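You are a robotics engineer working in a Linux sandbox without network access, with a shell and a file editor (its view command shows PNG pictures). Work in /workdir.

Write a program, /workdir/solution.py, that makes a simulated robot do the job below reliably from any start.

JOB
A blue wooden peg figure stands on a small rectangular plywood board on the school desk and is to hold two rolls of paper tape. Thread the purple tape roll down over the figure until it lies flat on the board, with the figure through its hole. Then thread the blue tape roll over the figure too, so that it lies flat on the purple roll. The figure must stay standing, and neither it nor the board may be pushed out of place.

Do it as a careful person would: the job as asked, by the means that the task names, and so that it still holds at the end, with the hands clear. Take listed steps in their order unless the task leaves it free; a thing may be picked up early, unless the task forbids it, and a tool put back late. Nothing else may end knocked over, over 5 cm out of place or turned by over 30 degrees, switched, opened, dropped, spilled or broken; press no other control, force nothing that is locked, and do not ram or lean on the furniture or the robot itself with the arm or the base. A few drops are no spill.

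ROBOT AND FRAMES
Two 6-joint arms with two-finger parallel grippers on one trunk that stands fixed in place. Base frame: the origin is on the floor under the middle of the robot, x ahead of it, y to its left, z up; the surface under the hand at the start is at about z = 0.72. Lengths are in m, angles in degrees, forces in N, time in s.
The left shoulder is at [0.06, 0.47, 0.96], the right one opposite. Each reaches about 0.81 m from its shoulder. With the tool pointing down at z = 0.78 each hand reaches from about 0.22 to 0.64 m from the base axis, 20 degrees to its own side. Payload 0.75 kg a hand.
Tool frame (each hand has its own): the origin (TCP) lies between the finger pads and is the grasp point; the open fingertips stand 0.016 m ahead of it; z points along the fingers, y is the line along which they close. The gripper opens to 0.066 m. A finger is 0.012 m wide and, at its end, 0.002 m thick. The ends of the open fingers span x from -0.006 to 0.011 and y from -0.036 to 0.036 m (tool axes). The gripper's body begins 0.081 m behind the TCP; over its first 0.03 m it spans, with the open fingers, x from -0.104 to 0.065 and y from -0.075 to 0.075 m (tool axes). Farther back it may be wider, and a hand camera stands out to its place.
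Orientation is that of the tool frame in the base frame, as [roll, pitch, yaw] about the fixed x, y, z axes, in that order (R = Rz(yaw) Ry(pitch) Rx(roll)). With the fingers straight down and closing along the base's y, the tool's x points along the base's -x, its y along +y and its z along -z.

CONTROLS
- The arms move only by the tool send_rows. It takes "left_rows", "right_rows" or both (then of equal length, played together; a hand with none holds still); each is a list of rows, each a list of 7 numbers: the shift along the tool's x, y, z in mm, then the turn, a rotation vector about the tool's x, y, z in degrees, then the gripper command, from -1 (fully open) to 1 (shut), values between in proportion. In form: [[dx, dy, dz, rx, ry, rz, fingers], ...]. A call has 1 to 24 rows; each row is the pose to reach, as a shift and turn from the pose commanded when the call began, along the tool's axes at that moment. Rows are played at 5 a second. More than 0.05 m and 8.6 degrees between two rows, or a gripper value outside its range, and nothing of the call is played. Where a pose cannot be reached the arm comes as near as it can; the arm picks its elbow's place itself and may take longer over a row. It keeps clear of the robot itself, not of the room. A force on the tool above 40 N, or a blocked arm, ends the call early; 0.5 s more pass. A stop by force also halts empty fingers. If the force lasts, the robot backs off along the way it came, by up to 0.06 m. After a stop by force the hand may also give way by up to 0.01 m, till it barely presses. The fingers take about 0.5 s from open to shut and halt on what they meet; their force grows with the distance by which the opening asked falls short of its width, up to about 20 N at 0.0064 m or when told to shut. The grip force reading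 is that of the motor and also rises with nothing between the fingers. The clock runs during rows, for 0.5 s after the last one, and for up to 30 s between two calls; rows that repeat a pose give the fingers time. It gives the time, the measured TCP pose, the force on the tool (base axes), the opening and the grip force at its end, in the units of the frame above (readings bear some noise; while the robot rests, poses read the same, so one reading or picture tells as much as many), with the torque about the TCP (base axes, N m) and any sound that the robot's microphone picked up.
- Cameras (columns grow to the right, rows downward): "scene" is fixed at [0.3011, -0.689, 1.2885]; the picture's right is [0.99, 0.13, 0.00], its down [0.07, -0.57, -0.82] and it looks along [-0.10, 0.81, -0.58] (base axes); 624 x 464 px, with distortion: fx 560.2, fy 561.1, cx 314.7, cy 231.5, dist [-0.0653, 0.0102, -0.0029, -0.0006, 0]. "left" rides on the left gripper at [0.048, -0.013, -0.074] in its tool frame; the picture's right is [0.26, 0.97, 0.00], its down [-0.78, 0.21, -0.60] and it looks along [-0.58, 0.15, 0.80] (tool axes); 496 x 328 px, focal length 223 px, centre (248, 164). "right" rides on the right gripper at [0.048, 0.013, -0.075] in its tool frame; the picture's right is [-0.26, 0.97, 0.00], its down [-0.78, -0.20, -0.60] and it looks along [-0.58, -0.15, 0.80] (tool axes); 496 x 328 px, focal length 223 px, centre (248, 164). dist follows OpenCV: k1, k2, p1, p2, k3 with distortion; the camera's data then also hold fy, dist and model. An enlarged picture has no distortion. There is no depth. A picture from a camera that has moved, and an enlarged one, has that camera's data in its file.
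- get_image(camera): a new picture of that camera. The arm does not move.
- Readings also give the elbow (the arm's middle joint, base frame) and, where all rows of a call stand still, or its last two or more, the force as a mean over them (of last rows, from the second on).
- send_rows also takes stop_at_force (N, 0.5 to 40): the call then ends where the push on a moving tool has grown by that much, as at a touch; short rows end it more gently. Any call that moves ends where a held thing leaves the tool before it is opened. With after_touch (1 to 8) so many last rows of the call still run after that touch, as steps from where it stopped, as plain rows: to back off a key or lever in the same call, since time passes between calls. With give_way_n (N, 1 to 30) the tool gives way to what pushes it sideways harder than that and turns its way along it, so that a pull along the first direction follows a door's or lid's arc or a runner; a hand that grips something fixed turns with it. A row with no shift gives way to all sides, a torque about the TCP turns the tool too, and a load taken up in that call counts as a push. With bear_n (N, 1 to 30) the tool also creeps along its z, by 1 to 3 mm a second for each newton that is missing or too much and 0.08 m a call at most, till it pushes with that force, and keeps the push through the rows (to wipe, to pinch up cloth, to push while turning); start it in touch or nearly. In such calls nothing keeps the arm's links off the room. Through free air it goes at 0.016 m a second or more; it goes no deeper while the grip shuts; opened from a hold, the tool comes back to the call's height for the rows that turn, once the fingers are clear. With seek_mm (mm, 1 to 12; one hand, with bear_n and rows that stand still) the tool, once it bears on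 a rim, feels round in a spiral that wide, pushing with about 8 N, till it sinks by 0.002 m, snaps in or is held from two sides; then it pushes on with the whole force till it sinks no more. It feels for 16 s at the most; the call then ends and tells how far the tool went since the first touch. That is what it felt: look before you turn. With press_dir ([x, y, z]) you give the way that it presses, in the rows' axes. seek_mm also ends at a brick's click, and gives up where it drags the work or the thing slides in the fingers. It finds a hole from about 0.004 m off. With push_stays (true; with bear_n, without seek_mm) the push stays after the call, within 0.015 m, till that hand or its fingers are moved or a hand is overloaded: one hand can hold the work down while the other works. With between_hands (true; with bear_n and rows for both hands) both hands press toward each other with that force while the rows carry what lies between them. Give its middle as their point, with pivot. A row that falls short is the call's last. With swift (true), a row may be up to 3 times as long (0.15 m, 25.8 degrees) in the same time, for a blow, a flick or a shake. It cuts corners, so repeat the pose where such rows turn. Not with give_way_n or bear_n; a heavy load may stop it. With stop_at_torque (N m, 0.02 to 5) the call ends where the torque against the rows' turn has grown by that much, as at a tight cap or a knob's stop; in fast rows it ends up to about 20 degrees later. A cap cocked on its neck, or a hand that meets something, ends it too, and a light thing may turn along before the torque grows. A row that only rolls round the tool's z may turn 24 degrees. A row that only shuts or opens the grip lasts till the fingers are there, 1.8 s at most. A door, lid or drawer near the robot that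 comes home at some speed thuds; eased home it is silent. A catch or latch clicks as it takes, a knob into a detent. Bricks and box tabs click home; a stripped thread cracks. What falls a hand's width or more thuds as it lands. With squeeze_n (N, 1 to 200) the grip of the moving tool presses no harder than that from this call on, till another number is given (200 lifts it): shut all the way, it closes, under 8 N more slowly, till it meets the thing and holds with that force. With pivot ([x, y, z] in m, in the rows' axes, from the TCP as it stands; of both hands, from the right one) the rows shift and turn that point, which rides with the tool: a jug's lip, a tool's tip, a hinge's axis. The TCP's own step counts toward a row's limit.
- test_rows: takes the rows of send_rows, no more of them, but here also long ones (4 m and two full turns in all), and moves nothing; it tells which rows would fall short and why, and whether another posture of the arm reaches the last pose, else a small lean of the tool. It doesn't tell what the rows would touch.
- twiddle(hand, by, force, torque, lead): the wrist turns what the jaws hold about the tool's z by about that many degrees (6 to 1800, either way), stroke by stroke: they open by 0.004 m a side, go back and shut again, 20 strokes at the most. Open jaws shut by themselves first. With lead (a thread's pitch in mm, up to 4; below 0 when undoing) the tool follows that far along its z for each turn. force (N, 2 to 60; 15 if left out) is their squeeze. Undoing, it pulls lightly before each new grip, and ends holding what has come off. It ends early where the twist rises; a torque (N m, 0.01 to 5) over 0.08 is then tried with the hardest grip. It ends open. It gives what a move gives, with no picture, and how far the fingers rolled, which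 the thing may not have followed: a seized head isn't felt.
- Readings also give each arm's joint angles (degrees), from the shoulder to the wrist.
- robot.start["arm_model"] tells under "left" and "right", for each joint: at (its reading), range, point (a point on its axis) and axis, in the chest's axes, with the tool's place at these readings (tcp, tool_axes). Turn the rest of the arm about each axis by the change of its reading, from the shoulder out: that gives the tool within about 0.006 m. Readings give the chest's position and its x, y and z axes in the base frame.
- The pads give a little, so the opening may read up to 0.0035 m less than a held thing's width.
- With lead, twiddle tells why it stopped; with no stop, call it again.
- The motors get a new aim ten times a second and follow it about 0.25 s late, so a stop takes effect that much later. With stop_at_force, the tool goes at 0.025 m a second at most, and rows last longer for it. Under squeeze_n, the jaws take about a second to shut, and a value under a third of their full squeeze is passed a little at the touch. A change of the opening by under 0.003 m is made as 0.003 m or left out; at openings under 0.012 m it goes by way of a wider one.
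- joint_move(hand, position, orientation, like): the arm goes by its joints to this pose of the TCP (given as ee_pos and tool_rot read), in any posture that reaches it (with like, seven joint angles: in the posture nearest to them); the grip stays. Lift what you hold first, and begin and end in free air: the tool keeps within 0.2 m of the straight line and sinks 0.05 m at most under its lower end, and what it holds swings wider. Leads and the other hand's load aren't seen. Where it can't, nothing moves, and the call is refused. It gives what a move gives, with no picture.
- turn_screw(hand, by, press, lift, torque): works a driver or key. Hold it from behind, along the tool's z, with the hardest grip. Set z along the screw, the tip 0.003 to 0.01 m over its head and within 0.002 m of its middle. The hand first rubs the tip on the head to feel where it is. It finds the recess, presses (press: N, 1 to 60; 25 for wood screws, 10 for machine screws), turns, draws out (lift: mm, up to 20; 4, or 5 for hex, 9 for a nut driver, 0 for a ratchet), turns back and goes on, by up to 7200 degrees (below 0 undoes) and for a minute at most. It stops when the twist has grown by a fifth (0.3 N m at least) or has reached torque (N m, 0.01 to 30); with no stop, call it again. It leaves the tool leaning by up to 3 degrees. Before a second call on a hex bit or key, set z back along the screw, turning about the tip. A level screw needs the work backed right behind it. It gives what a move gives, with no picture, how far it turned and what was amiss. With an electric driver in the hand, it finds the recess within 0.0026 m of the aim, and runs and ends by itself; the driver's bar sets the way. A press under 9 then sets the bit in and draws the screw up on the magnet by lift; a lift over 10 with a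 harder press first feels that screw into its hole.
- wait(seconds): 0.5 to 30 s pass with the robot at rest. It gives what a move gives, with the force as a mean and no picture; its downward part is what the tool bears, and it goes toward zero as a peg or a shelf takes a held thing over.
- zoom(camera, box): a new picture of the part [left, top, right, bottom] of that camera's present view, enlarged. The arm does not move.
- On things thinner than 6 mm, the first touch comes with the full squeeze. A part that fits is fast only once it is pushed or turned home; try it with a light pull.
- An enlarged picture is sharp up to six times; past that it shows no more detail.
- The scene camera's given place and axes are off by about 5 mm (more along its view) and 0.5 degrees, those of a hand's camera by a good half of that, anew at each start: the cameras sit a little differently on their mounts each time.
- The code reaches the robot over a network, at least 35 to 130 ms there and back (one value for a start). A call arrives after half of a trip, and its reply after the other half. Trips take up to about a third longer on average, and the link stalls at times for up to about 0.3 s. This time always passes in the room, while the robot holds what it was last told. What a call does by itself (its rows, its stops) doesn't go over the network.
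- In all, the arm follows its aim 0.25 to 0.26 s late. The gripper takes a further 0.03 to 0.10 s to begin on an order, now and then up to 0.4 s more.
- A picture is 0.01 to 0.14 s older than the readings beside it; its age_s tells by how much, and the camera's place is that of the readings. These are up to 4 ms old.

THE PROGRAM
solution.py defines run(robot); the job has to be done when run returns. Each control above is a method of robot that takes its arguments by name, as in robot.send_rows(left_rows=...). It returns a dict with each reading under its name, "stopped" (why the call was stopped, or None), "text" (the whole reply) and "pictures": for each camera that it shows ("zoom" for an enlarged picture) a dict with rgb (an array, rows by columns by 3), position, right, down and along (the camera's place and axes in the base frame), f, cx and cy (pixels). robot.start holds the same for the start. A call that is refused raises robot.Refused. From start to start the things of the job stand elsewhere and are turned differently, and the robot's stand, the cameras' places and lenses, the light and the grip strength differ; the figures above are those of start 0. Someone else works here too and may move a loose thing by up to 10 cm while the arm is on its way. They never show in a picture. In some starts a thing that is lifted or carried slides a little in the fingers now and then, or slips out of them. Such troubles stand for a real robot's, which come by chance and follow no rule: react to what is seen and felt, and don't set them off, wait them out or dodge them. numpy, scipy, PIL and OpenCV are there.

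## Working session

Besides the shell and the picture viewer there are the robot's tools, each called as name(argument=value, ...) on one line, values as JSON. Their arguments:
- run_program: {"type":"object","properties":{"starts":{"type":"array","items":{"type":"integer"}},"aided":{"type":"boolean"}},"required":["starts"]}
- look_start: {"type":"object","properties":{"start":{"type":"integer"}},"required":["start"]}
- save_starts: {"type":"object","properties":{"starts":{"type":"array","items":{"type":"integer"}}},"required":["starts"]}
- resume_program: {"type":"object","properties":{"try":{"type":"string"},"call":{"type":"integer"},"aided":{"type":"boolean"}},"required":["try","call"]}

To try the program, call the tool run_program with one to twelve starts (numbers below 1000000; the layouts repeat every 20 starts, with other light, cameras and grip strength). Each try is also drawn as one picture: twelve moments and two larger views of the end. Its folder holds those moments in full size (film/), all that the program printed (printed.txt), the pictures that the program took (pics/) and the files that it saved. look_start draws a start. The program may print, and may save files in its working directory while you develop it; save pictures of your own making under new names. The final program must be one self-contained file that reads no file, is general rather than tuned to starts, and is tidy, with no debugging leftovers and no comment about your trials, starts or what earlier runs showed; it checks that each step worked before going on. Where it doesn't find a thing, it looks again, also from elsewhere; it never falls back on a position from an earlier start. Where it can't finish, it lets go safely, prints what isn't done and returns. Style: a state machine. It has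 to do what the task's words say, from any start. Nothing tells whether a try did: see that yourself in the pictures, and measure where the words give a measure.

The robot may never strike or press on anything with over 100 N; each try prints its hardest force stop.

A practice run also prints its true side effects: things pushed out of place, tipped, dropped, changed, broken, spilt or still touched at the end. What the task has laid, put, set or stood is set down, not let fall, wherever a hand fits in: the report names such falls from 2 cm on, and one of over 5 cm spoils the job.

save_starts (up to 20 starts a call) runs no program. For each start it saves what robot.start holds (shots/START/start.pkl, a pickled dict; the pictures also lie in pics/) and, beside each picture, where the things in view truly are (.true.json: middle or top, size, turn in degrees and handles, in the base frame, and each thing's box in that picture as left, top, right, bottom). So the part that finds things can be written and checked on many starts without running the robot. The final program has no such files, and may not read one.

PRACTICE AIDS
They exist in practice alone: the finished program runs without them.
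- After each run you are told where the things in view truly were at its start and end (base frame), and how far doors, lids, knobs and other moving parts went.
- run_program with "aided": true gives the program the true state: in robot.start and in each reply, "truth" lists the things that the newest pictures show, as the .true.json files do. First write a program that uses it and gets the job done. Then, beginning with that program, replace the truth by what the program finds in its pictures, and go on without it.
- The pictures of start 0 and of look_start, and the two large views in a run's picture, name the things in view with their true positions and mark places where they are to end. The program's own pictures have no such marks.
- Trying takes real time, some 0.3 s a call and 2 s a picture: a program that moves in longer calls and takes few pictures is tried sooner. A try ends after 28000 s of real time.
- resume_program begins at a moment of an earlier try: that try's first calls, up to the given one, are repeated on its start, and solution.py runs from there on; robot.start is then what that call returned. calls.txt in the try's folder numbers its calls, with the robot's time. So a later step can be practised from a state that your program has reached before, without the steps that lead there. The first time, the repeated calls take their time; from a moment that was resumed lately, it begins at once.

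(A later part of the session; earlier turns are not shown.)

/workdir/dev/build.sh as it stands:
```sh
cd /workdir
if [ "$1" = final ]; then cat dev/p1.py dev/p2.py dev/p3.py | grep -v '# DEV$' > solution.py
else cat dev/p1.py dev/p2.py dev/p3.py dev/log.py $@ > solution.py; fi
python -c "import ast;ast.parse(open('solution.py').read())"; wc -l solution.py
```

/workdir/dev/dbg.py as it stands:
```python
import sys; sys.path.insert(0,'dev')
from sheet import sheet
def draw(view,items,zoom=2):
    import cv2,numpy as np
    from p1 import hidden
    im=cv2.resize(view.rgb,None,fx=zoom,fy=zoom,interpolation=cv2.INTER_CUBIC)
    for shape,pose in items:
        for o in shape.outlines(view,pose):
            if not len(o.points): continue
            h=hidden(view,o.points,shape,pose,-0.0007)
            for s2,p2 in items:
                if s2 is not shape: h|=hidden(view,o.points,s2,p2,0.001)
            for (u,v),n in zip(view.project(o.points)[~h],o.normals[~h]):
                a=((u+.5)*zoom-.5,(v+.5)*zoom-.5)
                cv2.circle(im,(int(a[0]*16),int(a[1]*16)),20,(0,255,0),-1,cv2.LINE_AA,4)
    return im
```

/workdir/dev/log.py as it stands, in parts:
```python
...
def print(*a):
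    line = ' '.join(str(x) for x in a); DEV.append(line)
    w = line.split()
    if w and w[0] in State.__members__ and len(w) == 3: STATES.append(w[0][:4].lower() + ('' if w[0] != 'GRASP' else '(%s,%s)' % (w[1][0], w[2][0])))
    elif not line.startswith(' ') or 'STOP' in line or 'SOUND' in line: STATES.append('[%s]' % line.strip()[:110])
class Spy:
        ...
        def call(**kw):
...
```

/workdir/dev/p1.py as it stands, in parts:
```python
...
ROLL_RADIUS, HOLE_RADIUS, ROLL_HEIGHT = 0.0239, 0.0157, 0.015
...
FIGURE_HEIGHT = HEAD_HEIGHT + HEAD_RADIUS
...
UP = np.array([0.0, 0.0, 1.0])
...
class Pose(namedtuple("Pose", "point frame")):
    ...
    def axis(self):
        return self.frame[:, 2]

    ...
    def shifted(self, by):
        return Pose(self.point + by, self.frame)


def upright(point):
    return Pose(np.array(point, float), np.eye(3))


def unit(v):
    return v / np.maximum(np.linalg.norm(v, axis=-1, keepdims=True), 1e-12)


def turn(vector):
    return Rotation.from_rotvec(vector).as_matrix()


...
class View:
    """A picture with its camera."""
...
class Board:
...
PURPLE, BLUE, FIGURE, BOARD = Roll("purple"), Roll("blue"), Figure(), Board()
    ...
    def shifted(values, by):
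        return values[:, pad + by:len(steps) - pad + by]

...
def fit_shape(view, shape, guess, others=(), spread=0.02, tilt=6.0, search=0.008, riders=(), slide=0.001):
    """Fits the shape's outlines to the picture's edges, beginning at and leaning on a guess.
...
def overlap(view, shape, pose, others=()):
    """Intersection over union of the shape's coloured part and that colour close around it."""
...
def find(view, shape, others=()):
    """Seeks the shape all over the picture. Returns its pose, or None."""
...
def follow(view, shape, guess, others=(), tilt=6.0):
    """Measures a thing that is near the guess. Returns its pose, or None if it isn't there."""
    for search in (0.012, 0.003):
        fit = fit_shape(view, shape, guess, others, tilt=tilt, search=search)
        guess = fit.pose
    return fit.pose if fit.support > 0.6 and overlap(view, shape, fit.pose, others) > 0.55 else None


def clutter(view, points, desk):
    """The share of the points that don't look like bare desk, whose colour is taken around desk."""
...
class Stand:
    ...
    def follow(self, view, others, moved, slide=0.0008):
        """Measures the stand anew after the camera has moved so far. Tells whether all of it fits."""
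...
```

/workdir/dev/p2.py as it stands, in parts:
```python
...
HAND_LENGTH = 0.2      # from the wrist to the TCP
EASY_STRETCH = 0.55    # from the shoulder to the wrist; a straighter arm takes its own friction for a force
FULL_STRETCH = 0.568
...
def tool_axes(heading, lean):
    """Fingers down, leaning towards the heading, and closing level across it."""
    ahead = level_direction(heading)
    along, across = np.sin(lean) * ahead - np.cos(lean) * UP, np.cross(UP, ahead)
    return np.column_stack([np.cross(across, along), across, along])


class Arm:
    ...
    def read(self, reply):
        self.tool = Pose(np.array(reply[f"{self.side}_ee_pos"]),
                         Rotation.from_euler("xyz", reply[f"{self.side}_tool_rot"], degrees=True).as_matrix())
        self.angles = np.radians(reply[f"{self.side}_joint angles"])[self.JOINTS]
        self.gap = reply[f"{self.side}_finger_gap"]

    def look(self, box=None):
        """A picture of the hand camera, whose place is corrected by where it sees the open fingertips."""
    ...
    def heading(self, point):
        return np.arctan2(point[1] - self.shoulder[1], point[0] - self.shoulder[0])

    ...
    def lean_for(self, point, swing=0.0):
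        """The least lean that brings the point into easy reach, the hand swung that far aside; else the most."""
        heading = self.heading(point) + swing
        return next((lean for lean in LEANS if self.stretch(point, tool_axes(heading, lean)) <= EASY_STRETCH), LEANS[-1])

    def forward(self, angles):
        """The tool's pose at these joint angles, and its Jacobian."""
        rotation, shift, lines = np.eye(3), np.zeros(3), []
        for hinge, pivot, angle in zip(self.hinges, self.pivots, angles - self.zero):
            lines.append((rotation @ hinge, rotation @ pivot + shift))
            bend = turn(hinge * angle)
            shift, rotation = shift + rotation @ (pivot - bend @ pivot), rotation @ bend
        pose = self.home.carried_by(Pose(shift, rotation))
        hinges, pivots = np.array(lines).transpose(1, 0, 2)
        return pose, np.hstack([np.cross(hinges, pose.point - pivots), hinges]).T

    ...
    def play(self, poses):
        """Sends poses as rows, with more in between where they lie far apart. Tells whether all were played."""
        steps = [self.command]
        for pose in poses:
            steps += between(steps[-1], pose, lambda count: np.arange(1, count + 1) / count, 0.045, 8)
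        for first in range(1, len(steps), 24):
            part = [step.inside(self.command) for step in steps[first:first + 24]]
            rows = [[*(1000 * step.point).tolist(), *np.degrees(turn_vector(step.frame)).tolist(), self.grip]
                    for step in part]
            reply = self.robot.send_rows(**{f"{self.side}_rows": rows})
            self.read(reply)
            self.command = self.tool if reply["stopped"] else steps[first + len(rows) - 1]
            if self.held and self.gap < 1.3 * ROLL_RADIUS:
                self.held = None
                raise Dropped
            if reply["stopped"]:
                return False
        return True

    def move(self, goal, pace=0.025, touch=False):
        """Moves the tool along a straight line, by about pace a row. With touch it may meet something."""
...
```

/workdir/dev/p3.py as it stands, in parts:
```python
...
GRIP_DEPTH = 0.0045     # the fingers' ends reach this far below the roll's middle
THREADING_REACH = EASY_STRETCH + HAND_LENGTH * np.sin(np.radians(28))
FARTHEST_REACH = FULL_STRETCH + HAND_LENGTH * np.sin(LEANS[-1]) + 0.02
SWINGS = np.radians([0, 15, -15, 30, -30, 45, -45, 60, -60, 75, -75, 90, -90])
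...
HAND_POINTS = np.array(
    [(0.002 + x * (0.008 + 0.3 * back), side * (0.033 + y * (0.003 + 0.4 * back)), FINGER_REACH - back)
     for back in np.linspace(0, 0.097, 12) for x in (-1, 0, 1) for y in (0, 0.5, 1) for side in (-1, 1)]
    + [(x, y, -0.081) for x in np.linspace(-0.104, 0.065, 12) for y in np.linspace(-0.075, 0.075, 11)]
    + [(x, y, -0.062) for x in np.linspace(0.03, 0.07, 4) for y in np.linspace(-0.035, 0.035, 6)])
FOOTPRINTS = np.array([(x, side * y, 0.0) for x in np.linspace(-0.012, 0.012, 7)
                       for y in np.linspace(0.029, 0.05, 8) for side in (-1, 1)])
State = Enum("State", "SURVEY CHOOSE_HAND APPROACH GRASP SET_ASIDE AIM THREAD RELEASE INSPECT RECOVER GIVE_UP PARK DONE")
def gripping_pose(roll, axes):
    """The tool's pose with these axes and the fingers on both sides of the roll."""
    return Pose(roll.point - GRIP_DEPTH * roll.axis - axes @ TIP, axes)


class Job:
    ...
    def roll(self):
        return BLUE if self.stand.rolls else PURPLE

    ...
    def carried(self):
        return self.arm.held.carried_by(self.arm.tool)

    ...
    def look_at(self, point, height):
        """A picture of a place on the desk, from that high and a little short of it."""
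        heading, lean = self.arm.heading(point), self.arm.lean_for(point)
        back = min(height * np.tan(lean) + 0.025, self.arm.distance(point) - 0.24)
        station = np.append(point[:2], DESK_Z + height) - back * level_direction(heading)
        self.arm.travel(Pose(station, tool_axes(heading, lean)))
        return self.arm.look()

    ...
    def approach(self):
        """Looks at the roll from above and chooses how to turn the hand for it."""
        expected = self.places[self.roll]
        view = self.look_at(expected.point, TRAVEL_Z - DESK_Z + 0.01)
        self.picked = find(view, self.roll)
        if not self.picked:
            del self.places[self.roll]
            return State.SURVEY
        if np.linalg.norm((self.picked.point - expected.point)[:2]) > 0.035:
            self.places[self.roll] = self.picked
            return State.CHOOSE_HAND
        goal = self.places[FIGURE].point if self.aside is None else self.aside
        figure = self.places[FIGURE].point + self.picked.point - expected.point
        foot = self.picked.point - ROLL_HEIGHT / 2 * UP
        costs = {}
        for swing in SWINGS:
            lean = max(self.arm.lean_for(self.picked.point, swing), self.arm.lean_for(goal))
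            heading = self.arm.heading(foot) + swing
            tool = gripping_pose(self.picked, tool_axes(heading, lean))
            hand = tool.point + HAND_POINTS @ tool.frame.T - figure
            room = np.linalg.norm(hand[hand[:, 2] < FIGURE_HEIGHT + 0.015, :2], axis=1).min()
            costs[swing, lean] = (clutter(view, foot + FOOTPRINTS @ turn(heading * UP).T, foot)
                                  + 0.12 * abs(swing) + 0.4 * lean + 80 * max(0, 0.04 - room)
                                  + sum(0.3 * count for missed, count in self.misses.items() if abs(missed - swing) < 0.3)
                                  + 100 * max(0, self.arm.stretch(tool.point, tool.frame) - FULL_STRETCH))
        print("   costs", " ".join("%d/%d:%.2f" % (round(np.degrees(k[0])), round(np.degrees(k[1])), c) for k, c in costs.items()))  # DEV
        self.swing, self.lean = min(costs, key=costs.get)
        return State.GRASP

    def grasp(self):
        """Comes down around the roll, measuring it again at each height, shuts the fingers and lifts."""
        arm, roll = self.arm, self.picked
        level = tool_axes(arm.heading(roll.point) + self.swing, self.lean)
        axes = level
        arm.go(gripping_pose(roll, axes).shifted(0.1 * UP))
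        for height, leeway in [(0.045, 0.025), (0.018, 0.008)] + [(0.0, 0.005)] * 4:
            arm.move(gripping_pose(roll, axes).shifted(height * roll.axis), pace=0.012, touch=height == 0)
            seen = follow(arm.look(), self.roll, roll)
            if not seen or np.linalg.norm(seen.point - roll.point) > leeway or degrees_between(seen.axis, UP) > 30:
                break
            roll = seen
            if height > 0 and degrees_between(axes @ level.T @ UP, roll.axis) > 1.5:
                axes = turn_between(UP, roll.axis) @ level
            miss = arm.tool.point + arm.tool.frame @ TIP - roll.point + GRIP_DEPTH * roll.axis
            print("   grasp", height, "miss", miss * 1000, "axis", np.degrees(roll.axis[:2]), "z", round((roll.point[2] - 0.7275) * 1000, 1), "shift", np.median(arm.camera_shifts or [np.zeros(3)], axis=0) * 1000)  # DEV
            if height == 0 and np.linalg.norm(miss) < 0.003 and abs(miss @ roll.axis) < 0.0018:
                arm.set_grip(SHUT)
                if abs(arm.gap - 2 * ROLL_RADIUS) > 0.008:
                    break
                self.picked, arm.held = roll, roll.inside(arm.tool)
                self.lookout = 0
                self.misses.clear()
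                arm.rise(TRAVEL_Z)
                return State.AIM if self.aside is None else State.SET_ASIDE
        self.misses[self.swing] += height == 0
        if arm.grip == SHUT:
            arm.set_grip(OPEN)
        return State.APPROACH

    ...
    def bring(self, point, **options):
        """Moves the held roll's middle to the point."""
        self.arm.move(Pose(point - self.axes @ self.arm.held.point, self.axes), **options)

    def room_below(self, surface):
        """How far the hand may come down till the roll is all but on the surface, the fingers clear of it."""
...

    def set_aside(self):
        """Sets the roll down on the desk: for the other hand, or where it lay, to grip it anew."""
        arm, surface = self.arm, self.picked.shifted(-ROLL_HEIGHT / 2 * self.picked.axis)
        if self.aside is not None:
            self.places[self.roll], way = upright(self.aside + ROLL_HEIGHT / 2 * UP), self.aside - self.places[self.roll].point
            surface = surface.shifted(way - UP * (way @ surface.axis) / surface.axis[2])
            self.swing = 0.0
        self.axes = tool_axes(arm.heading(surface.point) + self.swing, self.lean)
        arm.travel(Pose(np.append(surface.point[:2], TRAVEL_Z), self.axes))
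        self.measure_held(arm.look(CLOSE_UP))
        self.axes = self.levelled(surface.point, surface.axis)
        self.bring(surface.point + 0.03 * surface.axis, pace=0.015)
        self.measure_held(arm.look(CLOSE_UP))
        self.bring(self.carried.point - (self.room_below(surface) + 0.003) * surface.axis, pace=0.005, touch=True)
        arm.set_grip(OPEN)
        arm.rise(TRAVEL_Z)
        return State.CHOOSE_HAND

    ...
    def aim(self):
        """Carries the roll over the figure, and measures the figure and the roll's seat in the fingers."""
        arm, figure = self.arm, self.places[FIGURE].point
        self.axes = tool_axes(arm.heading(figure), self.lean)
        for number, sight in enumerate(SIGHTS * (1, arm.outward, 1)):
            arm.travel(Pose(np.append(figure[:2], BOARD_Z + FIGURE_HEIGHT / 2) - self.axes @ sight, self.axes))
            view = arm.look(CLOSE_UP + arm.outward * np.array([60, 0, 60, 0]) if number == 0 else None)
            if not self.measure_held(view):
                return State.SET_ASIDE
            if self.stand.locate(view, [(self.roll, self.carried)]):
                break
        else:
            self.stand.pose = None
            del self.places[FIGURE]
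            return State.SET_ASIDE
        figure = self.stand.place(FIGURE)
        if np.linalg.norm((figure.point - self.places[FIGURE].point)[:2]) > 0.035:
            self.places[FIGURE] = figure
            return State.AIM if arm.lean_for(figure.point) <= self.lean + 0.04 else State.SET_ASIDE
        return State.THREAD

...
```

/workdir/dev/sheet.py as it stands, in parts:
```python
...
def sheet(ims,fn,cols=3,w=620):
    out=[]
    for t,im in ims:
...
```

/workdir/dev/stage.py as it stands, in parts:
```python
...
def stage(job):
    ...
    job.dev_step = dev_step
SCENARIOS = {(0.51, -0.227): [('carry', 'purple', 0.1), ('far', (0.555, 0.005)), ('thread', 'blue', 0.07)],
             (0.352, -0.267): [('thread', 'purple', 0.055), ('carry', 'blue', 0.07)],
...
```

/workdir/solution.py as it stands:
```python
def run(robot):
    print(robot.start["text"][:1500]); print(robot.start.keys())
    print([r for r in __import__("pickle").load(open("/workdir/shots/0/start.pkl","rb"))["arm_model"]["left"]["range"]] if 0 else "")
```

```bash
cd /workdir; python - <<'E'
s=open('dev/p2.py').read()
s=s.replace("""EASY_STRETCH = 0.55 ""","""ARM_LENGTH = 0.606     # upper arm and forearm, which are alike
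EASY_STRETCH = 0.55 """)
s=s.replace("""LEANS = ""","""LEAST_BEND = np.radians(12)               # a straighter wrist may flip over
LEANS = """)
s=s.replace('''    def forward(self''','''    def strain(self, tool):
        """A cost for a pose that makes the elbow or the wrist too straight."""
        wrist = tool.point - HAND_LENGTH * tool.axis - self.shoulder
        ahead = unit(wrist * (1, 1, 0))
        forearm = np.arcsin(min(np.linalg.norm(wrist) / ARM_LENGTH, 1)) + np.arctan2(wrist[2], wrist @ ahead)
        bend = forearm - np.arctan2(tool.axis @ ahead, -tool.axis[2])
        return 100 * max(0, wrist @ ahead - FULL_STRETCH) + 4 * max(0, LEAST_BEND - bend)

    def forward(self''')
s=s.replace('''            self.command = self.tool if reply["stopped"] else steps[first + len(rows) - 1]
''','''            last = steps[first + len(rows) - 1]
            short = (reply["stopped"] or "out of reach" in reply["text"]
                     or np.linalg.norm(last.point - self.tool.point) > 0.04)
            self.command = self.tool if short else last
''').replace('''            if reply["stopped"]:
                return False''','''            if short:
                return False''')
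open('dev/p2.py','w').write(s)

s=open('dev/p3.py').read()
s=s.replace("heading, lean = self.arm.heading(point), self.arm.lean_for(point)\n","heading, lean = self.arm.heading(point), min(self.arm.lean_for(point), THREADING_LEAN)\n")
s=s.replace("THREADING_REACH = EASY_STRETCH + HAND_LENGTH * np.sin(np.radians(28))","THREADING_LEAN = np.radians(28)\nTHREADING_REACH = EASY_STRETCH + HAND_LENGTH * np.sin(THREADING_LEAN)")
a=s.index("            heading = self.arm.heading(foot) + swing"); b=s.index('        print("   costs"')
s=s[:a]+'''            footprints = foot + FOOTPRINTS @ turn((self.arm.heading(foot) + swing) * UP).T
            misses = sum(count for missed, count in self.misses.items() if abs(missed - swing) < 0.3)
            costs[swing, lean] = (clutter(view, footprints, foot) + 0.4 * lean + 0.3 * misses
                                  + self.awkwardness(self.picked, swing, lean, figure))
'''+s[b:]
s=s.replace('''    def grasp(self):''','''    def awkwardness(self, roll, swing, lean, figure=None):
        """A cost for holding the roll like this, which strains the arm or brings the hand near the figure."""
        tool = gripping_pose(roll, tool_axes(self.arm.heading(roll.point) + swing, lean))
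        cost = 0.12 * abs(swing) + self.arm.strain(tool)
        if figure is not None:
            hand = tool.point + HAND_POINTS @ tool.frame.T - figure
            room = np.linalg.norm(hand[hand[:, 2] < FIGURE_HEIGHT + 0.015, :2], axis=1).min()
            cost += 80 * max(0, 0.04 - room)
        return cost

    def grasp(self):''')
s=s.replace('''            self.places[self.roll], way = upright(self.aside + ROLL_HEIGHT / 2 * UP), self.aside - self.places[self.roll].point
            surface = surface.shifted(way - UP * (way @ surface.axis) / surface.axis[2])
            self.swing = 0.0
''','''            way = self.aside - self.places[self.roll].point
            surface = surface.shifted(way - UP * (way @ surface.axis) / surface.axis[2])
            place = self.places[self.roll] = upright(self.aside + ROLL_HEIGHT / 2 * UP)
            self.swing = min(SWINGS, key=lambda swing: self.awkwardness(place, swing, self.lean, self.places[FIGURE].point))
''')
s=s.replace('''        self.axes = tool_axes(arm.heading(figure), self.lean)
''','''        swing = min(SWINGS, key=lambda swing: self.awkwardness(upright(figure + ROLL_HEIGHT * UP), swing, self.lean))
        self.axes = tool_axes(arm.heading(figure) + swing, self.lean)
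''')
open('dev/p3.py','w').write(s)
s=open('dev/stage.py').read()
s=s[:s.index("SCENARIOS = {")]+"""SCENARIOS = {(0.51, -0.227): [('far', (0.55, 0.02))],
             (0.384, -0.152): [('far', (0.57, 0.11))]}
"""
open('dev/stage.py','w').write(s)
E
sh dev/build.sh dev/stage.py
```

```text
1229 solution.py
```

run_program(starts=[27,28], aided=true)

```text
start 27: the program ran to its end; ended at 223 s after 130 calls; force stops 0; side effects: none; picture: runs/016_start27/film.png
truly, at the start (base frame, m): paper tape roll middle [0.51, -0.227, 0.727], turned -126.0 degrees; plywood plaque middle [0.51, -0.11, 0.724], turned -90.0 degrees; paper tape roll middle [0.449, 0.076, 0.727], turned -48.0 degrees; twine reel middle [0.592, -0.315, 0.736], turned -86.0 degrees; pink paper middle [0.53, -0.48, 0.732], its own corners [[0.388, -0.382, 0.732], [0.392, -0.582, 0.732], [0.672, -0.578, 0.732], [0.668, -0.378, 0.732]], 100% lying open; pink folder middle [0.525, -0.48, 0.726], turned -88.0 degrees; button middle [0.631, -0.247, 0.722], turned -72.0 degrees; twine reel middle [0.693, -0.302, 0.736], turned -65.0 degrees; button middle [0.634, -0.216, 0.722], turned -99.0 degrees; wooden peg figure middle [0.51, -0.11, 0.758], turned -90.0 degrees; button middle [0.666, -0.247, 0.722], turned -90.0 degrees; button middle [0.632, -0.18, 0.722], turned -96.0 degrees; button middle [0.668, -0.214, 0.722], turned -93.0 degrees; button middle [0.668, -0.183, 0.722], turned -76.0 degrees; plywood offcut middle [0.608, 0.109, 0.729], turned -115.0 degrees; plywood offcut middle [0.631, 0.131, 0.735], turned -39.0 degrees
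truly, at the end (base frame, m): paper tape roll middle [0.51, -0.111, 0.735], turned -134.0 degrees; plywood plaque middle [0.51, -0.11, 0.724], turned -90.0 degrees; paper tape roll middle [0.449, 0.076, 0.727], turned -48.0 degrees; pink paper middle [0.53, -0.48, 0.732], its own corners [[0.388, -0.382, 0.732], [0.392, -0.582, 0.732], [0.672, -0.578, 0.732], [0.668, -0.378, 0.732]], 100% lying open; pink folder middle [0.525, -0.48, 0.726], turned -88.0 degrees; clear box middle [0.595, 0.338, 0.754], turned -90.0 degrees; twine reel middle [0.592, -0.315, 0.736], turned -86.0 degrees; clear bead case middle [0.66, 0.338, 0.761], turned -90.0 degrees; wooden bead middle [0.648, 0.314, 0.735], turned -85.0 degrees; wooden peg figure middle [0.51, -0.11, 0.758], turned -90.0 degrees; button middle [0.631, -0.247, 0.722], turned -72.0 degrees; wooden bead middle [0.675, 0.315, 0.735], turned -82.0 degrees
truly, parts that move: clear bead case lid turns from 0 (shut) to 105 (open) degrees: -0 at the start, -0 to -0 on the way, -0 at the end
surv choo appr gras(p,r) aim thre rele insp choo [STAGED ('far', (0.55, 0.02))] appr gras(b,l) appr gras(b,l) appr gras(b,l) appr gras(b,l) appr gras(b,l) appr gras(b,l) appr gras(b,l) appr gras(b,l) appr gras(b,l) appr gras(b,l) appr gras(b,l) appr gras(b,l) appr gras(b,l) appr gras(b,l) appr gras(b,l) give park [Not done: the blue roll isn't on the figure (APPROACH failed too often).] [calls 130 time 222.6 cpu 8 Fmax 29]

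start 28: the program ran to its end; ended at 108 s after 74 calls; force stops 0; side effects: none; picture: runs/016_start28/film.png
truly, at the start (base frame, m): paper tape roll middle [0.384, -0.152, 0.727], turned -123.0 degrees; plywood plaque middle [0.51, -0.01, 0.724], turned -90.0 degrees; paper tape roll middle [0.438, 0.161, 0.727], turned -86.0 degrees; wooden peg figure middle [0.51, -0.01, 0.758], turned -90.0 degrees; plywood offcut middle [0.608, 0.209, 0.729], turned -115.0 degrees; twine reel middle [0.592, -0.215, 0.736], turned -86.0 degrees; plywood offcut middle [0.62, 0.222, 0.723], turned -70.0 degrees; plywood offcut middle [0.631, 0.231, 0.735], turned -39.0 degrees; pink paper middle [0.53, -0.38, 0.732], its own corners [[0.388, -0.283, 0.732], [0.392, -0.482, 0.732], [0.672, -0.478, 0.732], [0.668, -0.278, 0.732]], 100% lying open; pink folder middle [0.525, -0.38, 0.726], turned -88.0 degrees; button middle [0.631, -0.148, 0.722], turned -73.0 degrees; button middle [0.634, -0.116, 0.722], turned -99.0 degrees; drawing paper middle [0.645, 0.268, 0.72], its own corners [[0.497, 0.373, 0.721], [0.497, 0.163, 0.721], [0.794, 0.163, 0.72], [0.794, 0.373, 0.72]], 100% lying open; button middle [0.632, -0.081, 0.722], turned -96.0 degrees; button middle [0.666, -0.148, 0.722], turned -90.0 degrees; button middle [0.668, -0.114, 0.722], turned -93.0 degrees
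truly, at the end (base frame, m): paper tape roll middle [0.51, -0.008, 0.735], turned -74.0 degrees; plywood plaque middle [0.51, -0.01, 0.724], turned -90.0 degrees; paper tape roll middle [0.51, -0.01, 0.75], turned -137.0 degrees; pink paper middle [0.53, -0.38, 0.732], its own corners [[0.388, -0.283, 0.732], [0.392, -0.482, 0.732], [0.672, -0.478, 0.732], [0.668, -0.278, 0.732]], 100% lying open; pink folder middle [0.525, -0.38, 0.726], turned -88.0 degrees; twine reel middle [0.592, -0.215, 0.736], turned -86.0 degrees; plywood offcut middle [0.608, 0.209, 0.729], turned -115.0 degrees; plywood offcut middle [0.631, 0.231, 0.735], turned -39.0 degrees; plywood offcut middle [0.62, 0.222, 0.723], turned -70.0 degrees; drawing paper middle [0.645, 0.268, 0.72], its own corners [[0.497, 0.373, 0.721], [0.497, 0.163, 0.721], [0.794, 0.163, 0.72], [0.794, 0.373, 0.72]], 100% lying open
truly, parts that move: stapler arm turns from 0 (shut) to 16 (open) degrees: -0 at the start, -0 to -0 on the way, -0 at the end; clear bead case lid turns from 0 (shut) to 105 (open) degrees: -0 at the start, -0 to -0 on the way, -0 at the end; stool seat turns from 0 (shut) to 3600 (open) degrees: -0 at the start, -0 to -0 on the way, -0 at the end
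surv choo appr gras(p,r) aim thre rele insp choo appr gras(b,l) aim thre rele insp park [Done: both rolls lie flat around the standing figure.] [calls 74 time 108.3 cpu 8 Fmax 30]
```

```bash
cd /workdir; grep -v -E 'partsup|shows|thread' runs/016_start27/dev.txt | awk '/STAGED \(.far/{f=1} f' | head -20| cut -c1-170; python dev/sum.py runs/016*; cat > dev/t14.py <<'E'
"""Replays approach+grasp perception: t14.py run colour call call..."""
import sys,pickle; sys.path.insert(0,'dev')
import numpy as np
np.set_printoptions(precision=1,suppress=True,linewidth=220,sign=' ',floatmode='fixed')
exec(open('dev/p1.py').read())
from dbg import draw
from sheet import sheet
log={l['call']:l for l in pickle.load(open(sys.argv[1]+'/log.pkl','rb'))}; S={'p':PURPLE,'b':BLUE}[sys.argv[2]]; ims=[]; roll=None
for c in map(int,sys.argv[3:]):
    l=log[c]; v=View(l['pic']); v.origin=l['origin']
    if roll is None: roll=find(v,S)
    else:
        ims.append(('guess',draw(v,[(S,roll)],zoom=1.25))); g=roll
        for search in (0.012,0.003): f=fit_shape(v,S,g,search=search); g=f.pose
        print(c,'moved',(g.point-roll.point)*1000,f.support,overlap(v,S,g)); roll=g
    print(c,roll.point*1000,np.degrees(roll.axis[:2])); ims.append((str(c),draw(v,[(S,roll)],zoom=1.25)))
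sheet(ims,'pics/s.png')
E
grep -n get_image runs/016_start27/calls.txt | sed -n 9,13p
```

```text
STAGED ('far', (0.55, 0.02))
      move 39 r [-202.7 -221.8  158.3] err [-2.2  0.9  5.3] [ 0.5 -1.9  0.1] str 0.259 F 14 gap 66.0
APPROACH blue left
      move 40 l [ 265.9 -138.6 -146.9] err [-2.8 -0.4 -7.6] [ 0.2  1.3 -0.0] str 0.472 F 19 gap 66.0
   costs 0/36:0.90 15/36:0.78 -15/36:0.81 30/36:0.46 -30/36:0.60 45/36:0.50 -45/36:0.71 60/36:0.63 -60/36:0.81 75/36:0.80 -75/36:0.92 90/44:2.69 -90/44:2.68
GRASP blue left
      move 42 l [ 57.4 -14.5  -3.2] err [-0.2 -1.4 -1.0] [ 0.0  0.1 -0.5] str 0.464 F 17 gap 66.0
      move 43 l [ -3.3   3.7 -54.2] err [ 2.3 -2.5  0.9] [ 0.1 -0.2 -0.3] str 0.460 F 6 gap 66.0
APPROACH blue left
      move 45 l [  0.0   0.0  55.1] err [-0.1 -0.4 -0.8] [-0.2 -0.2  0.2] str 0.462 F 9 gap 66.0
      move 46 l [-52.8  17.3  10.8] err [-0.6  0.4  0.2] [-0.1  0.1  0.2] str 0.472 F 17 gap 66.0
   costs 0/36:0.85 15/36:0.73 -15/36:0.81 30/36:0.44 -30/36:0.63 45/36:0.50 -45/36:0.73 60/36:0.61 -60/36:0.83 75/36:0.82 -75/36:0.93 90/44:2.82 -90/44:2.81
GRASP blue left
      move 48 l [ 56.3 -16.3 -11.5] err [-0.1 -0.8  1.0] [ 0.2 -0.0 -0.3] str 0.465 F 17 gap 66.0
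      move 49 l [ -3.3   3.2 -56.2] err [ 0.0 -0.4 -0.3] [ 0.0 -0.2 -0.3] str 0.461 F 7 gap 66.0
APPROACH blue left
      move 51 l [  0.0   0.0  56.8] err [-0.5 -0.1 -1.4] [ 0.0  0.3  0.0] str 0.460 F 9 gap 66.0
      move 52 l [-51.3  15.7  11.4] err [ 1.0  0.2 -0.4] [-0.1 -0.0  0.0] str 0.472 F 19 gap 66.0
   costs 0/36:0.86 15/36:0.72 -15/36:0.82 30/36:0.43 -30/36:0.63 45/36:0.50 -45/36:0.74 60/36:0.62 -60/36:0.82 75/36:0.81 -75/36:0.91 90/44:2.77 -90/44:2.76
GRASP blue left
016_start27    pr n10 first err  8.1 | true miss max 2.3 | err max 1.3 z  0.7 | hold  4.5.. 4.8 tilt 4 end h 0.5 tilt 1 | fig moved 0.0
016_start28    pr n10 first err  7.2 | true miss max 2.8 | err max 2.1 z  0.8 | hold  4.3.. 4.7 tilt 4 end h 2.5 tilt 1 | fig moved 1.0
016_start28    bl n9 first err  9.8 | true miss max 2.8 | err max 2.1 z  1.0 | hold  5.5.. 5.8 tilt 5 end h 0.5 tilt 2 | fig moved 0.0
err mean [-0.96  0.02  0.97] rms [1.26 0.59 1.05] true miss rms 1.87 max 2.8
47:47 67.8 s get_image
50:50 73.4 s get_image
53:53 78.7 s get_image
56:56 84.3 s get_image
59:59 89.6 s get_image
```

```bash
cd /workdir; python dev/t14.py runs/016_start27 b 41 44
```

```text
41 [ 452.6   62.7  732.8] [-1.0  5.2]
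44 moved [ 15.1  -2.7 -19.6] 0.21693121693121692 0.6953426283002077
44 [ 467.7   60.0  713.2] [ 38.9   2.3]
```

View /workdir/pics/s.png

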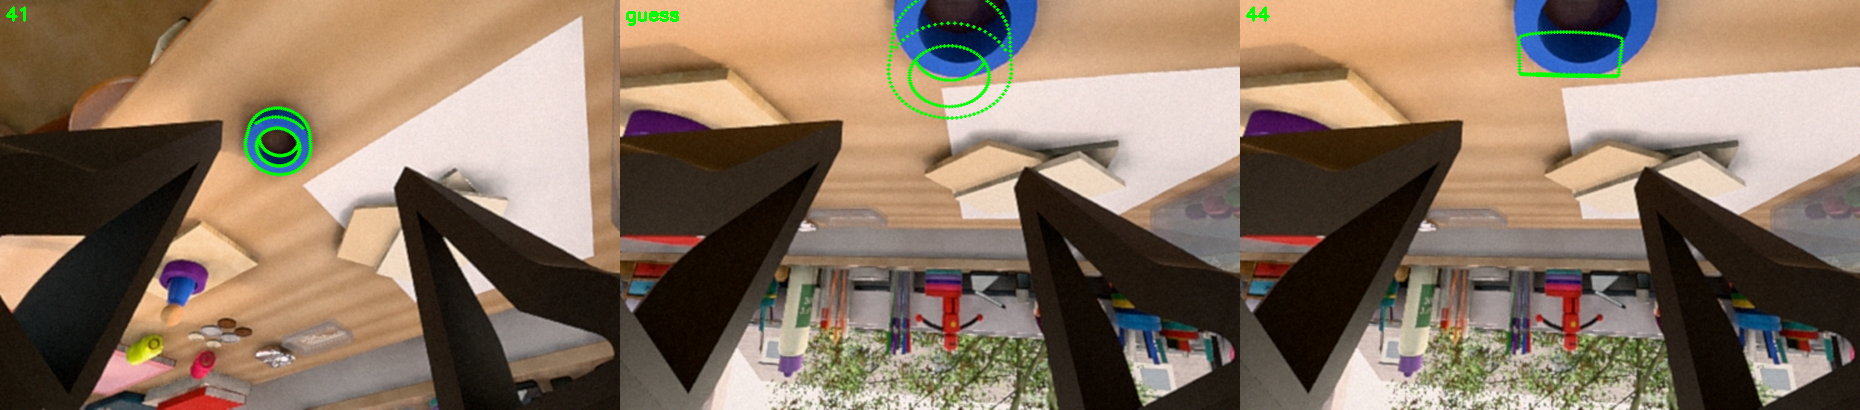

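```bash
cd /workdir; python - <<'E'
s=open('dev/p3.py').read()
a=s.index("        arm.go(gripping_pose(roll, axes).shifted(0.1 * UP))"); b=s.index("            if not seen or np.linalg.norm(seen.point - roll.point) > leeway")
s=s[:a]+'''        for height, leeway in [(0.1, 0.035), (0.045, 0.015), (0.018, 0.008)] + [(0.0, 0.005)] * 4:
            goal = gripping_pose(roll, axes).shifted(-height / np.cos(self.lean) * axes[:, 2])
            if height > 0.05:
                arm.go(goal)
            else:
                arm.move(goal, pace=0.012, touch=height == 0)
            view = arm.look()
            seen = follow(view, self.roll, roll) or find(view, self.roll)
'''+s[b:]
s=s.replace("self.misses[self.swing] += height == 0","self.misses[self.swing] += 1 if height == 0 else 0.2")
s=s.replace("""            self.places[self.roll] = self.picked
            return State.CHOOSE_HAND""","""            self.places[self.roll] = self.picked
            self.misses.clear()
            return State.CHOOSE_HAND""")
open('dev/p3.py','w').write(s)
E
cat > dev/t15.py <<'E'
import sys,pickle,re,numpy as np
for r in sys.argv[1:]:
    L=open(r+'/dev.txt').read().split('\n'); log={l['call']:l for l in pickle.load(open(r+'/log.pkl','rb'))}
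    for i,l in enumerate(L):
        if l.startswith('SET_ASIDE'):
            j=i+1
            while L[j].startswith(' '): j+=1
            mv=[x for x in L[i:j] if 'move' in x and float(x.split()[-1])<60]
            v=[float(x) for x in re.findall(r'-?\d+\.?\d*',mv[-1])]; p=log[max(c for c in log if c<v[0])]
            z=max(t['centre'][2] for t in p['truth'] if t['name']=='paper tape roll')*1000-727.5
            print(r[5:],'true gap aimed %.1f, z err %.1f, F %d'%(z+v[3],v[6],v[11]),end=' | ')
E
python dev/t15.py runs/009* runs/01[0123]*
```

```text
009_start11 true gap aimed -0.3, z err 1.0, F 12 | 009_start15 true gap aimed -2.9, z err 3.6, F 23 | 009_start8 true gap aimed -3.9, z err 4.4, F 21 | 010_start21 true gap aimed -0.5, z err 0.2, F 21 | 011_start25 true gap aimed -0.7, z err 1.7, F 20 | 011_start26 true gap aimed -2.6, z err 2.4, F 10 | 011_start27 true gap aimed 8.1, z err -0.5, F 21 | 011_start28 true gap aimed 0.5, z err 0.3, F 7 | 011_start29 true gap aimed -2.5, z err 3.1, F 25 | 011_start31 true gap aimed -1.0, z err 1.2, F 17 | 012_start27 true gap aimed 6.6, z err 1.0, F 19 | 012_start35 true gap aimed -2.4, z err 2.8, F 16 | 013_start27 true gap aimed 26.7, z err -2.5, F 7 | 
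```

```bash
cd /workdir; python - <<'E'
s=open('dev/p3.py').read()
s=s.replace('''        self.bring(self.carried.point - (self.room_below(surface) + 0.003) * surface.axis, pace=0.005, touch=True)
''','''        for step in [self.room_below(surface) + 0.003] + [0.009] * 4:  # till the desk holds the hand back
            goal = self.carried.point - step * surface.axis
            self.bring(goal, pace=0.005, touch=True)
            if (self.carried.point - goal) @ surface.axis > 0.005:
                break
        self.bring(self.carried.point + 0.0015 * surface.axis, touch=True)
''')
open('dev/p3.py','w').write(s)
s=open('dev/stage.py').read()
s=s[:s.index("SCENARIOS = {")]+"""SCENARIOS = {(0.51, -0.227): [('far', (0.55, 0.02))],
             (0.362, -0.232): [('far', (0.565, -0.02))]}
"""
open('dev/stage.py','w').write(s)
E
sh dev/build.sh dev/stage.py
```

```text
1239 solution.py
```

run_program(starts=[27,26], aided=true)

```text
start 27: the program ran to its end; ended at 181 s after 128 calls; force stops 0; side effects: none; picture: runs/017_start27/film.png
truly, at the start (base frame, m): paper tape roll middle [0.51, -0.227, 0.727], turned -126.0 degrees; plywood plaque middle [0.51, -0.11, 0.724], turned -90.0 degrees; paper tape roll middle [0.449, 0.076, 0.727], turned -48.0 degrees; twine reel middle [0.592, -0.315, 0.736], turned -86.0 degrees; pink paper middle [0.53, -0.48, 0.732], its own corners [[0.388, -0.382, 0.732], [0.392, -0.582, 0.732], [0.672, -0.578, 0.732], [0.668, -0.378, 0.732]], 100% lying open; pink folder middle [0.525, -0.48, 0.726], turned -88.0 degrees; button middle [0.631, -0.247, 0.722], turned -72.0 degrees; twine reel middle [0.693, -0.302, 0.736], turned -65.0 degrees; button middle [0.634, -0.216, 0.722], turned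 -99.0 degrees; wooden peg figure middle [0.51, -0.11, 0.758], turned -90.0 degrees; button middle [0.666, -0.247, 0.722], turned -90.0 degrees; button middle [0.632, -0.18, 0.722], turned -96.0 degrees; button middle [0.668, -0.214, 0.722], turned -93.0 degrees; button middle [0.668, -0.183, 0.722], turned -76.0 degrees; plywood offcut middle [0.608, 0.109, 0.729], turned -115.0 degrees; plywood offcut middle [0.631, 0.131, 0.735], turned -39.0 degrees
truly, at the end (base frame, m): paper tape roll middle [0.509, -0.111, 0.735], turned -122.0 degrees; plywood plaque middle [0.51, -0.11, 0.724], turned -90.0 degrees; paper tape roll middle [0.511, -0.109, 0.75], turned -68.0 degrees; pink paper middle [0.53, -0.48, 0.732], its own corners [[0.388, -0.382, 0.732], [0.392, -0.582, 0.732], [0.672, -0.578, 0.732], [0.668, -0.378, 0.732]], 100% lying open; pink folder middle [0.525, -0.48, 0.726], turned -88.0 degrees; twine reel middle [0.592, -0.315, 0.736], turned -86.0 degrees; wooden peg figure middle [0.51, -0.11, 0.758], turned -90.0 degrees; button middle [0.631, -0.247, 0.722], turned -72.0 degrees
truly, parts that move: stool seat turns from 0 (shut) to 3600 (open) degrees: -0 at the start, -0 to -0 on the way, -0 at the end; clear bead case lid turns from 0 (shut) to 105 (open) degrees: -0 at the start, -0 to -0 on the way, -0 at the end
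surv choo appr gras(p,r) appr choo appr gras(p,r) aim thre rele insp choo [STAGED ('far', (0.55, 0.02))] appr gras(b,l) set_ choo appr gras(b,l) set_ choo appr gras(b,r) aim thre rele insp park [Done: both rolls lie flat around the standing figure.] [calls 128 time 181.2 cpu 9 Fmax 27]

start 26: the program ran to its end; ended at 184 s after 126 calls; force stops 0; side effects: none; picture: runs/017_start26/film.png
truly, at the start (base frame, m): paper tape roll middle [0.362, -0.232, 0.727], turned 91.0 degrees; plywood plaque middle [0.46, -0.06, 0.724], turned -90.0 degrees; paper tape roll middle [0.409, 0.153, 0.727], turned -77.0 degrees; wooden peg figure middle [0.46, -0.06, 0.758], turned -90.0 degrees; twine reel middle [0.542, -0.265, 0.736], turned -86.0 degrees; button middle [0.581, -0.198, 0.722], turned -73.0 degrees; button middle [0.584, -0.166, 0.722], turned -99.0 degrees; button middle [0.582, -0.13, 0.722], turned -96.0 degrees; button middle [0.616, -0.198, 0.722], turned -90.0 degrees; pink paper middle [0.48, -0.43, 0.732], its own corners [[0.338, -0.333, 0.732], [0.342, -0.532, 0.732], [0.622, -0.528, 0.732], [0.618, -0.328, 0.732]], 100% lying open; button middle [0.618, -0.164, 0.722], turned -93.0 degrees; pink folder middle [0.475, -0.43, 0.726], turned -88.0 degrees; button middle [0.618, -0.133, 0.722], turned -76.0 degrees; twine reel middle [0.643, -0.252, 0.736], turned -65.0 degrees; lamp shade middle [0.728, -0.205, 1.164], turned to 0.0 degrees (shut -50.0, open 50.0); plywood offcut middle [0.558, 0.159, 0.729], turned -115.0 degrees
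truly, at the end (base frame, m): paper tape roll middle [0.46, -0.06, 0.735], turned 96.0 degrees; plywood plaque middle [0.46, -0.06, 0.724], turned -90.0 degrees; paper tape roll middle [0.46, -0.059, 0.75], turned -119.0 degrees; stapler arm middle [0.514, 0.506, 0.835], turned to -0.0 degrees (shut 0.0, open 16.0); stapler middle [0.515, 0.508, 0.803], turned -112.0 degrees; pink paper middle [0.48, -0.43, 0.732], its own corners [[0.338, -0.333, 0.732], [0.342, -0.532, 0.732], [0.622, -0.528, 0.732], [0.618, -0.328, 0.732]], 100% lying open; pink folder middle [0.475, -0.43, 0.726], turned -88.0 degrees; clear box middle [0.5, 0.508, 0.754], turned -90.0 degrees; clear box middle [0.545, 0.388, 0.754], turned -90.0 degrees; clear bead case lid middle [0.608, 0.388, 0.803], turned to -0.0 degrees (shut 0.0, open 105.0); twine reel middle [0.542, -0.265, 0.736], turned -86.0 degrees; wooden bead middle [0.573, 0.366, 0.735], turned -77.0 degrees; clear bead case middle [0.61, 0.388, 0.761], turned -90.0 degrees; wooden bead middle [0.598, 0.364, 0.735], turned -85.0 degrees; wooden bead middle [0.625, 0.365, 0.735], turned -82.0 degrees; wooden bead middle [0.651, 0.365, 0.735], turned -108.0 degrees
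truly, parts that move: lamp shade turns from -50 (shut) to 50 (open) degrees: 0 at the start, 0 to 0 on the way, 0 at the end; clear bead case lid turns from 0 (shut) to 105 (open) degrees: -0 at the start, -0 to -0 on the way, -0 at the end; stapler arm turns from 0 (shut) to 16 (open) degrees: -0 at the start, -0 to -0 on the way, -0 at the end
surv choo appr gras(p,r) appr choo appr gras(p,r) aim thre rele insp choo [STAGED ('far', (0.565, -0.02))] appr gras(b,l) set_ choo appr gras(b,r) set_ choo appr gras(b,r) aim thre rele insp park [Done: both rolls lie flat around the standing figure.] [calls 126 time 183.6 cpu 9 Fmax 29]
```

```bash
cd /workdir && ls && ls dev runs | head -100 && wc -l dev/p1.py dev/p2.py dev/p3.py && cat dev/build.sh
```

```text
dev
ov.py
ov2.py
pics
runs
shots
solution.py
start0
dev:
an1.py
an2.py
an3.py
an4.py
base.py
both.sh
build.sh
data.pkl
dbg.py
e1.py
e2.py
e3.py
kin.py
log.py
p1.py
p1_old.py
p1_v1.py
p1_v2.py
p2.py
p2_old.py
p3.py
p3_v1.py
sheet.py
show.py
stage.py
sum.py
t1.py
t10.py
t11.py
t12.py
t13.py
t14.py
t15.py
t2.py
t3.py
t4.py
t5.py
t6.py
t7.py
t8.py
t9.py
tips.py

runs:
002_start0
003_start0
004_start1
005_start1
005_start4
006_start11
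006_start4
006_start8
007_start0
007_start1
007_start4
008_start10
008_start2
008_start3
008_start5
008_start6
008_start7
008_start8
008_start9
009_start10
009_start11
009_start12
009_start13
009_start14
009_start15
009_start2
009_start8
010_start16
010_start17
010_start18
010_start19
010_start20
010_start21
010_start22
010_start23
011_start24
011_start25
011_start26
011_start27
011_start28
011_start29
011_start30
011_start31
012_start27
012_start32
012_start33
012_start34
012_start35
012_start36
013_start27
013_start33
013_start36
014_start27
015_start27
016_start27
  558 dev/p1.py
  199 dev/p2.py
  396 dev/p3.py
 1153 total
cd /workdir
if [ "$1" = final ]; then cat dev/p1.py dev/p2.py dev/p3.py | grep -v '# DEV$' > solution.py
else cat dev/p1.py dev/p2.py dev/p3.py dev/log.py $@ > solution.py; fi
python -c "import ast;ast.parse(open('solution.py').read())"; wc -l solution.py
```

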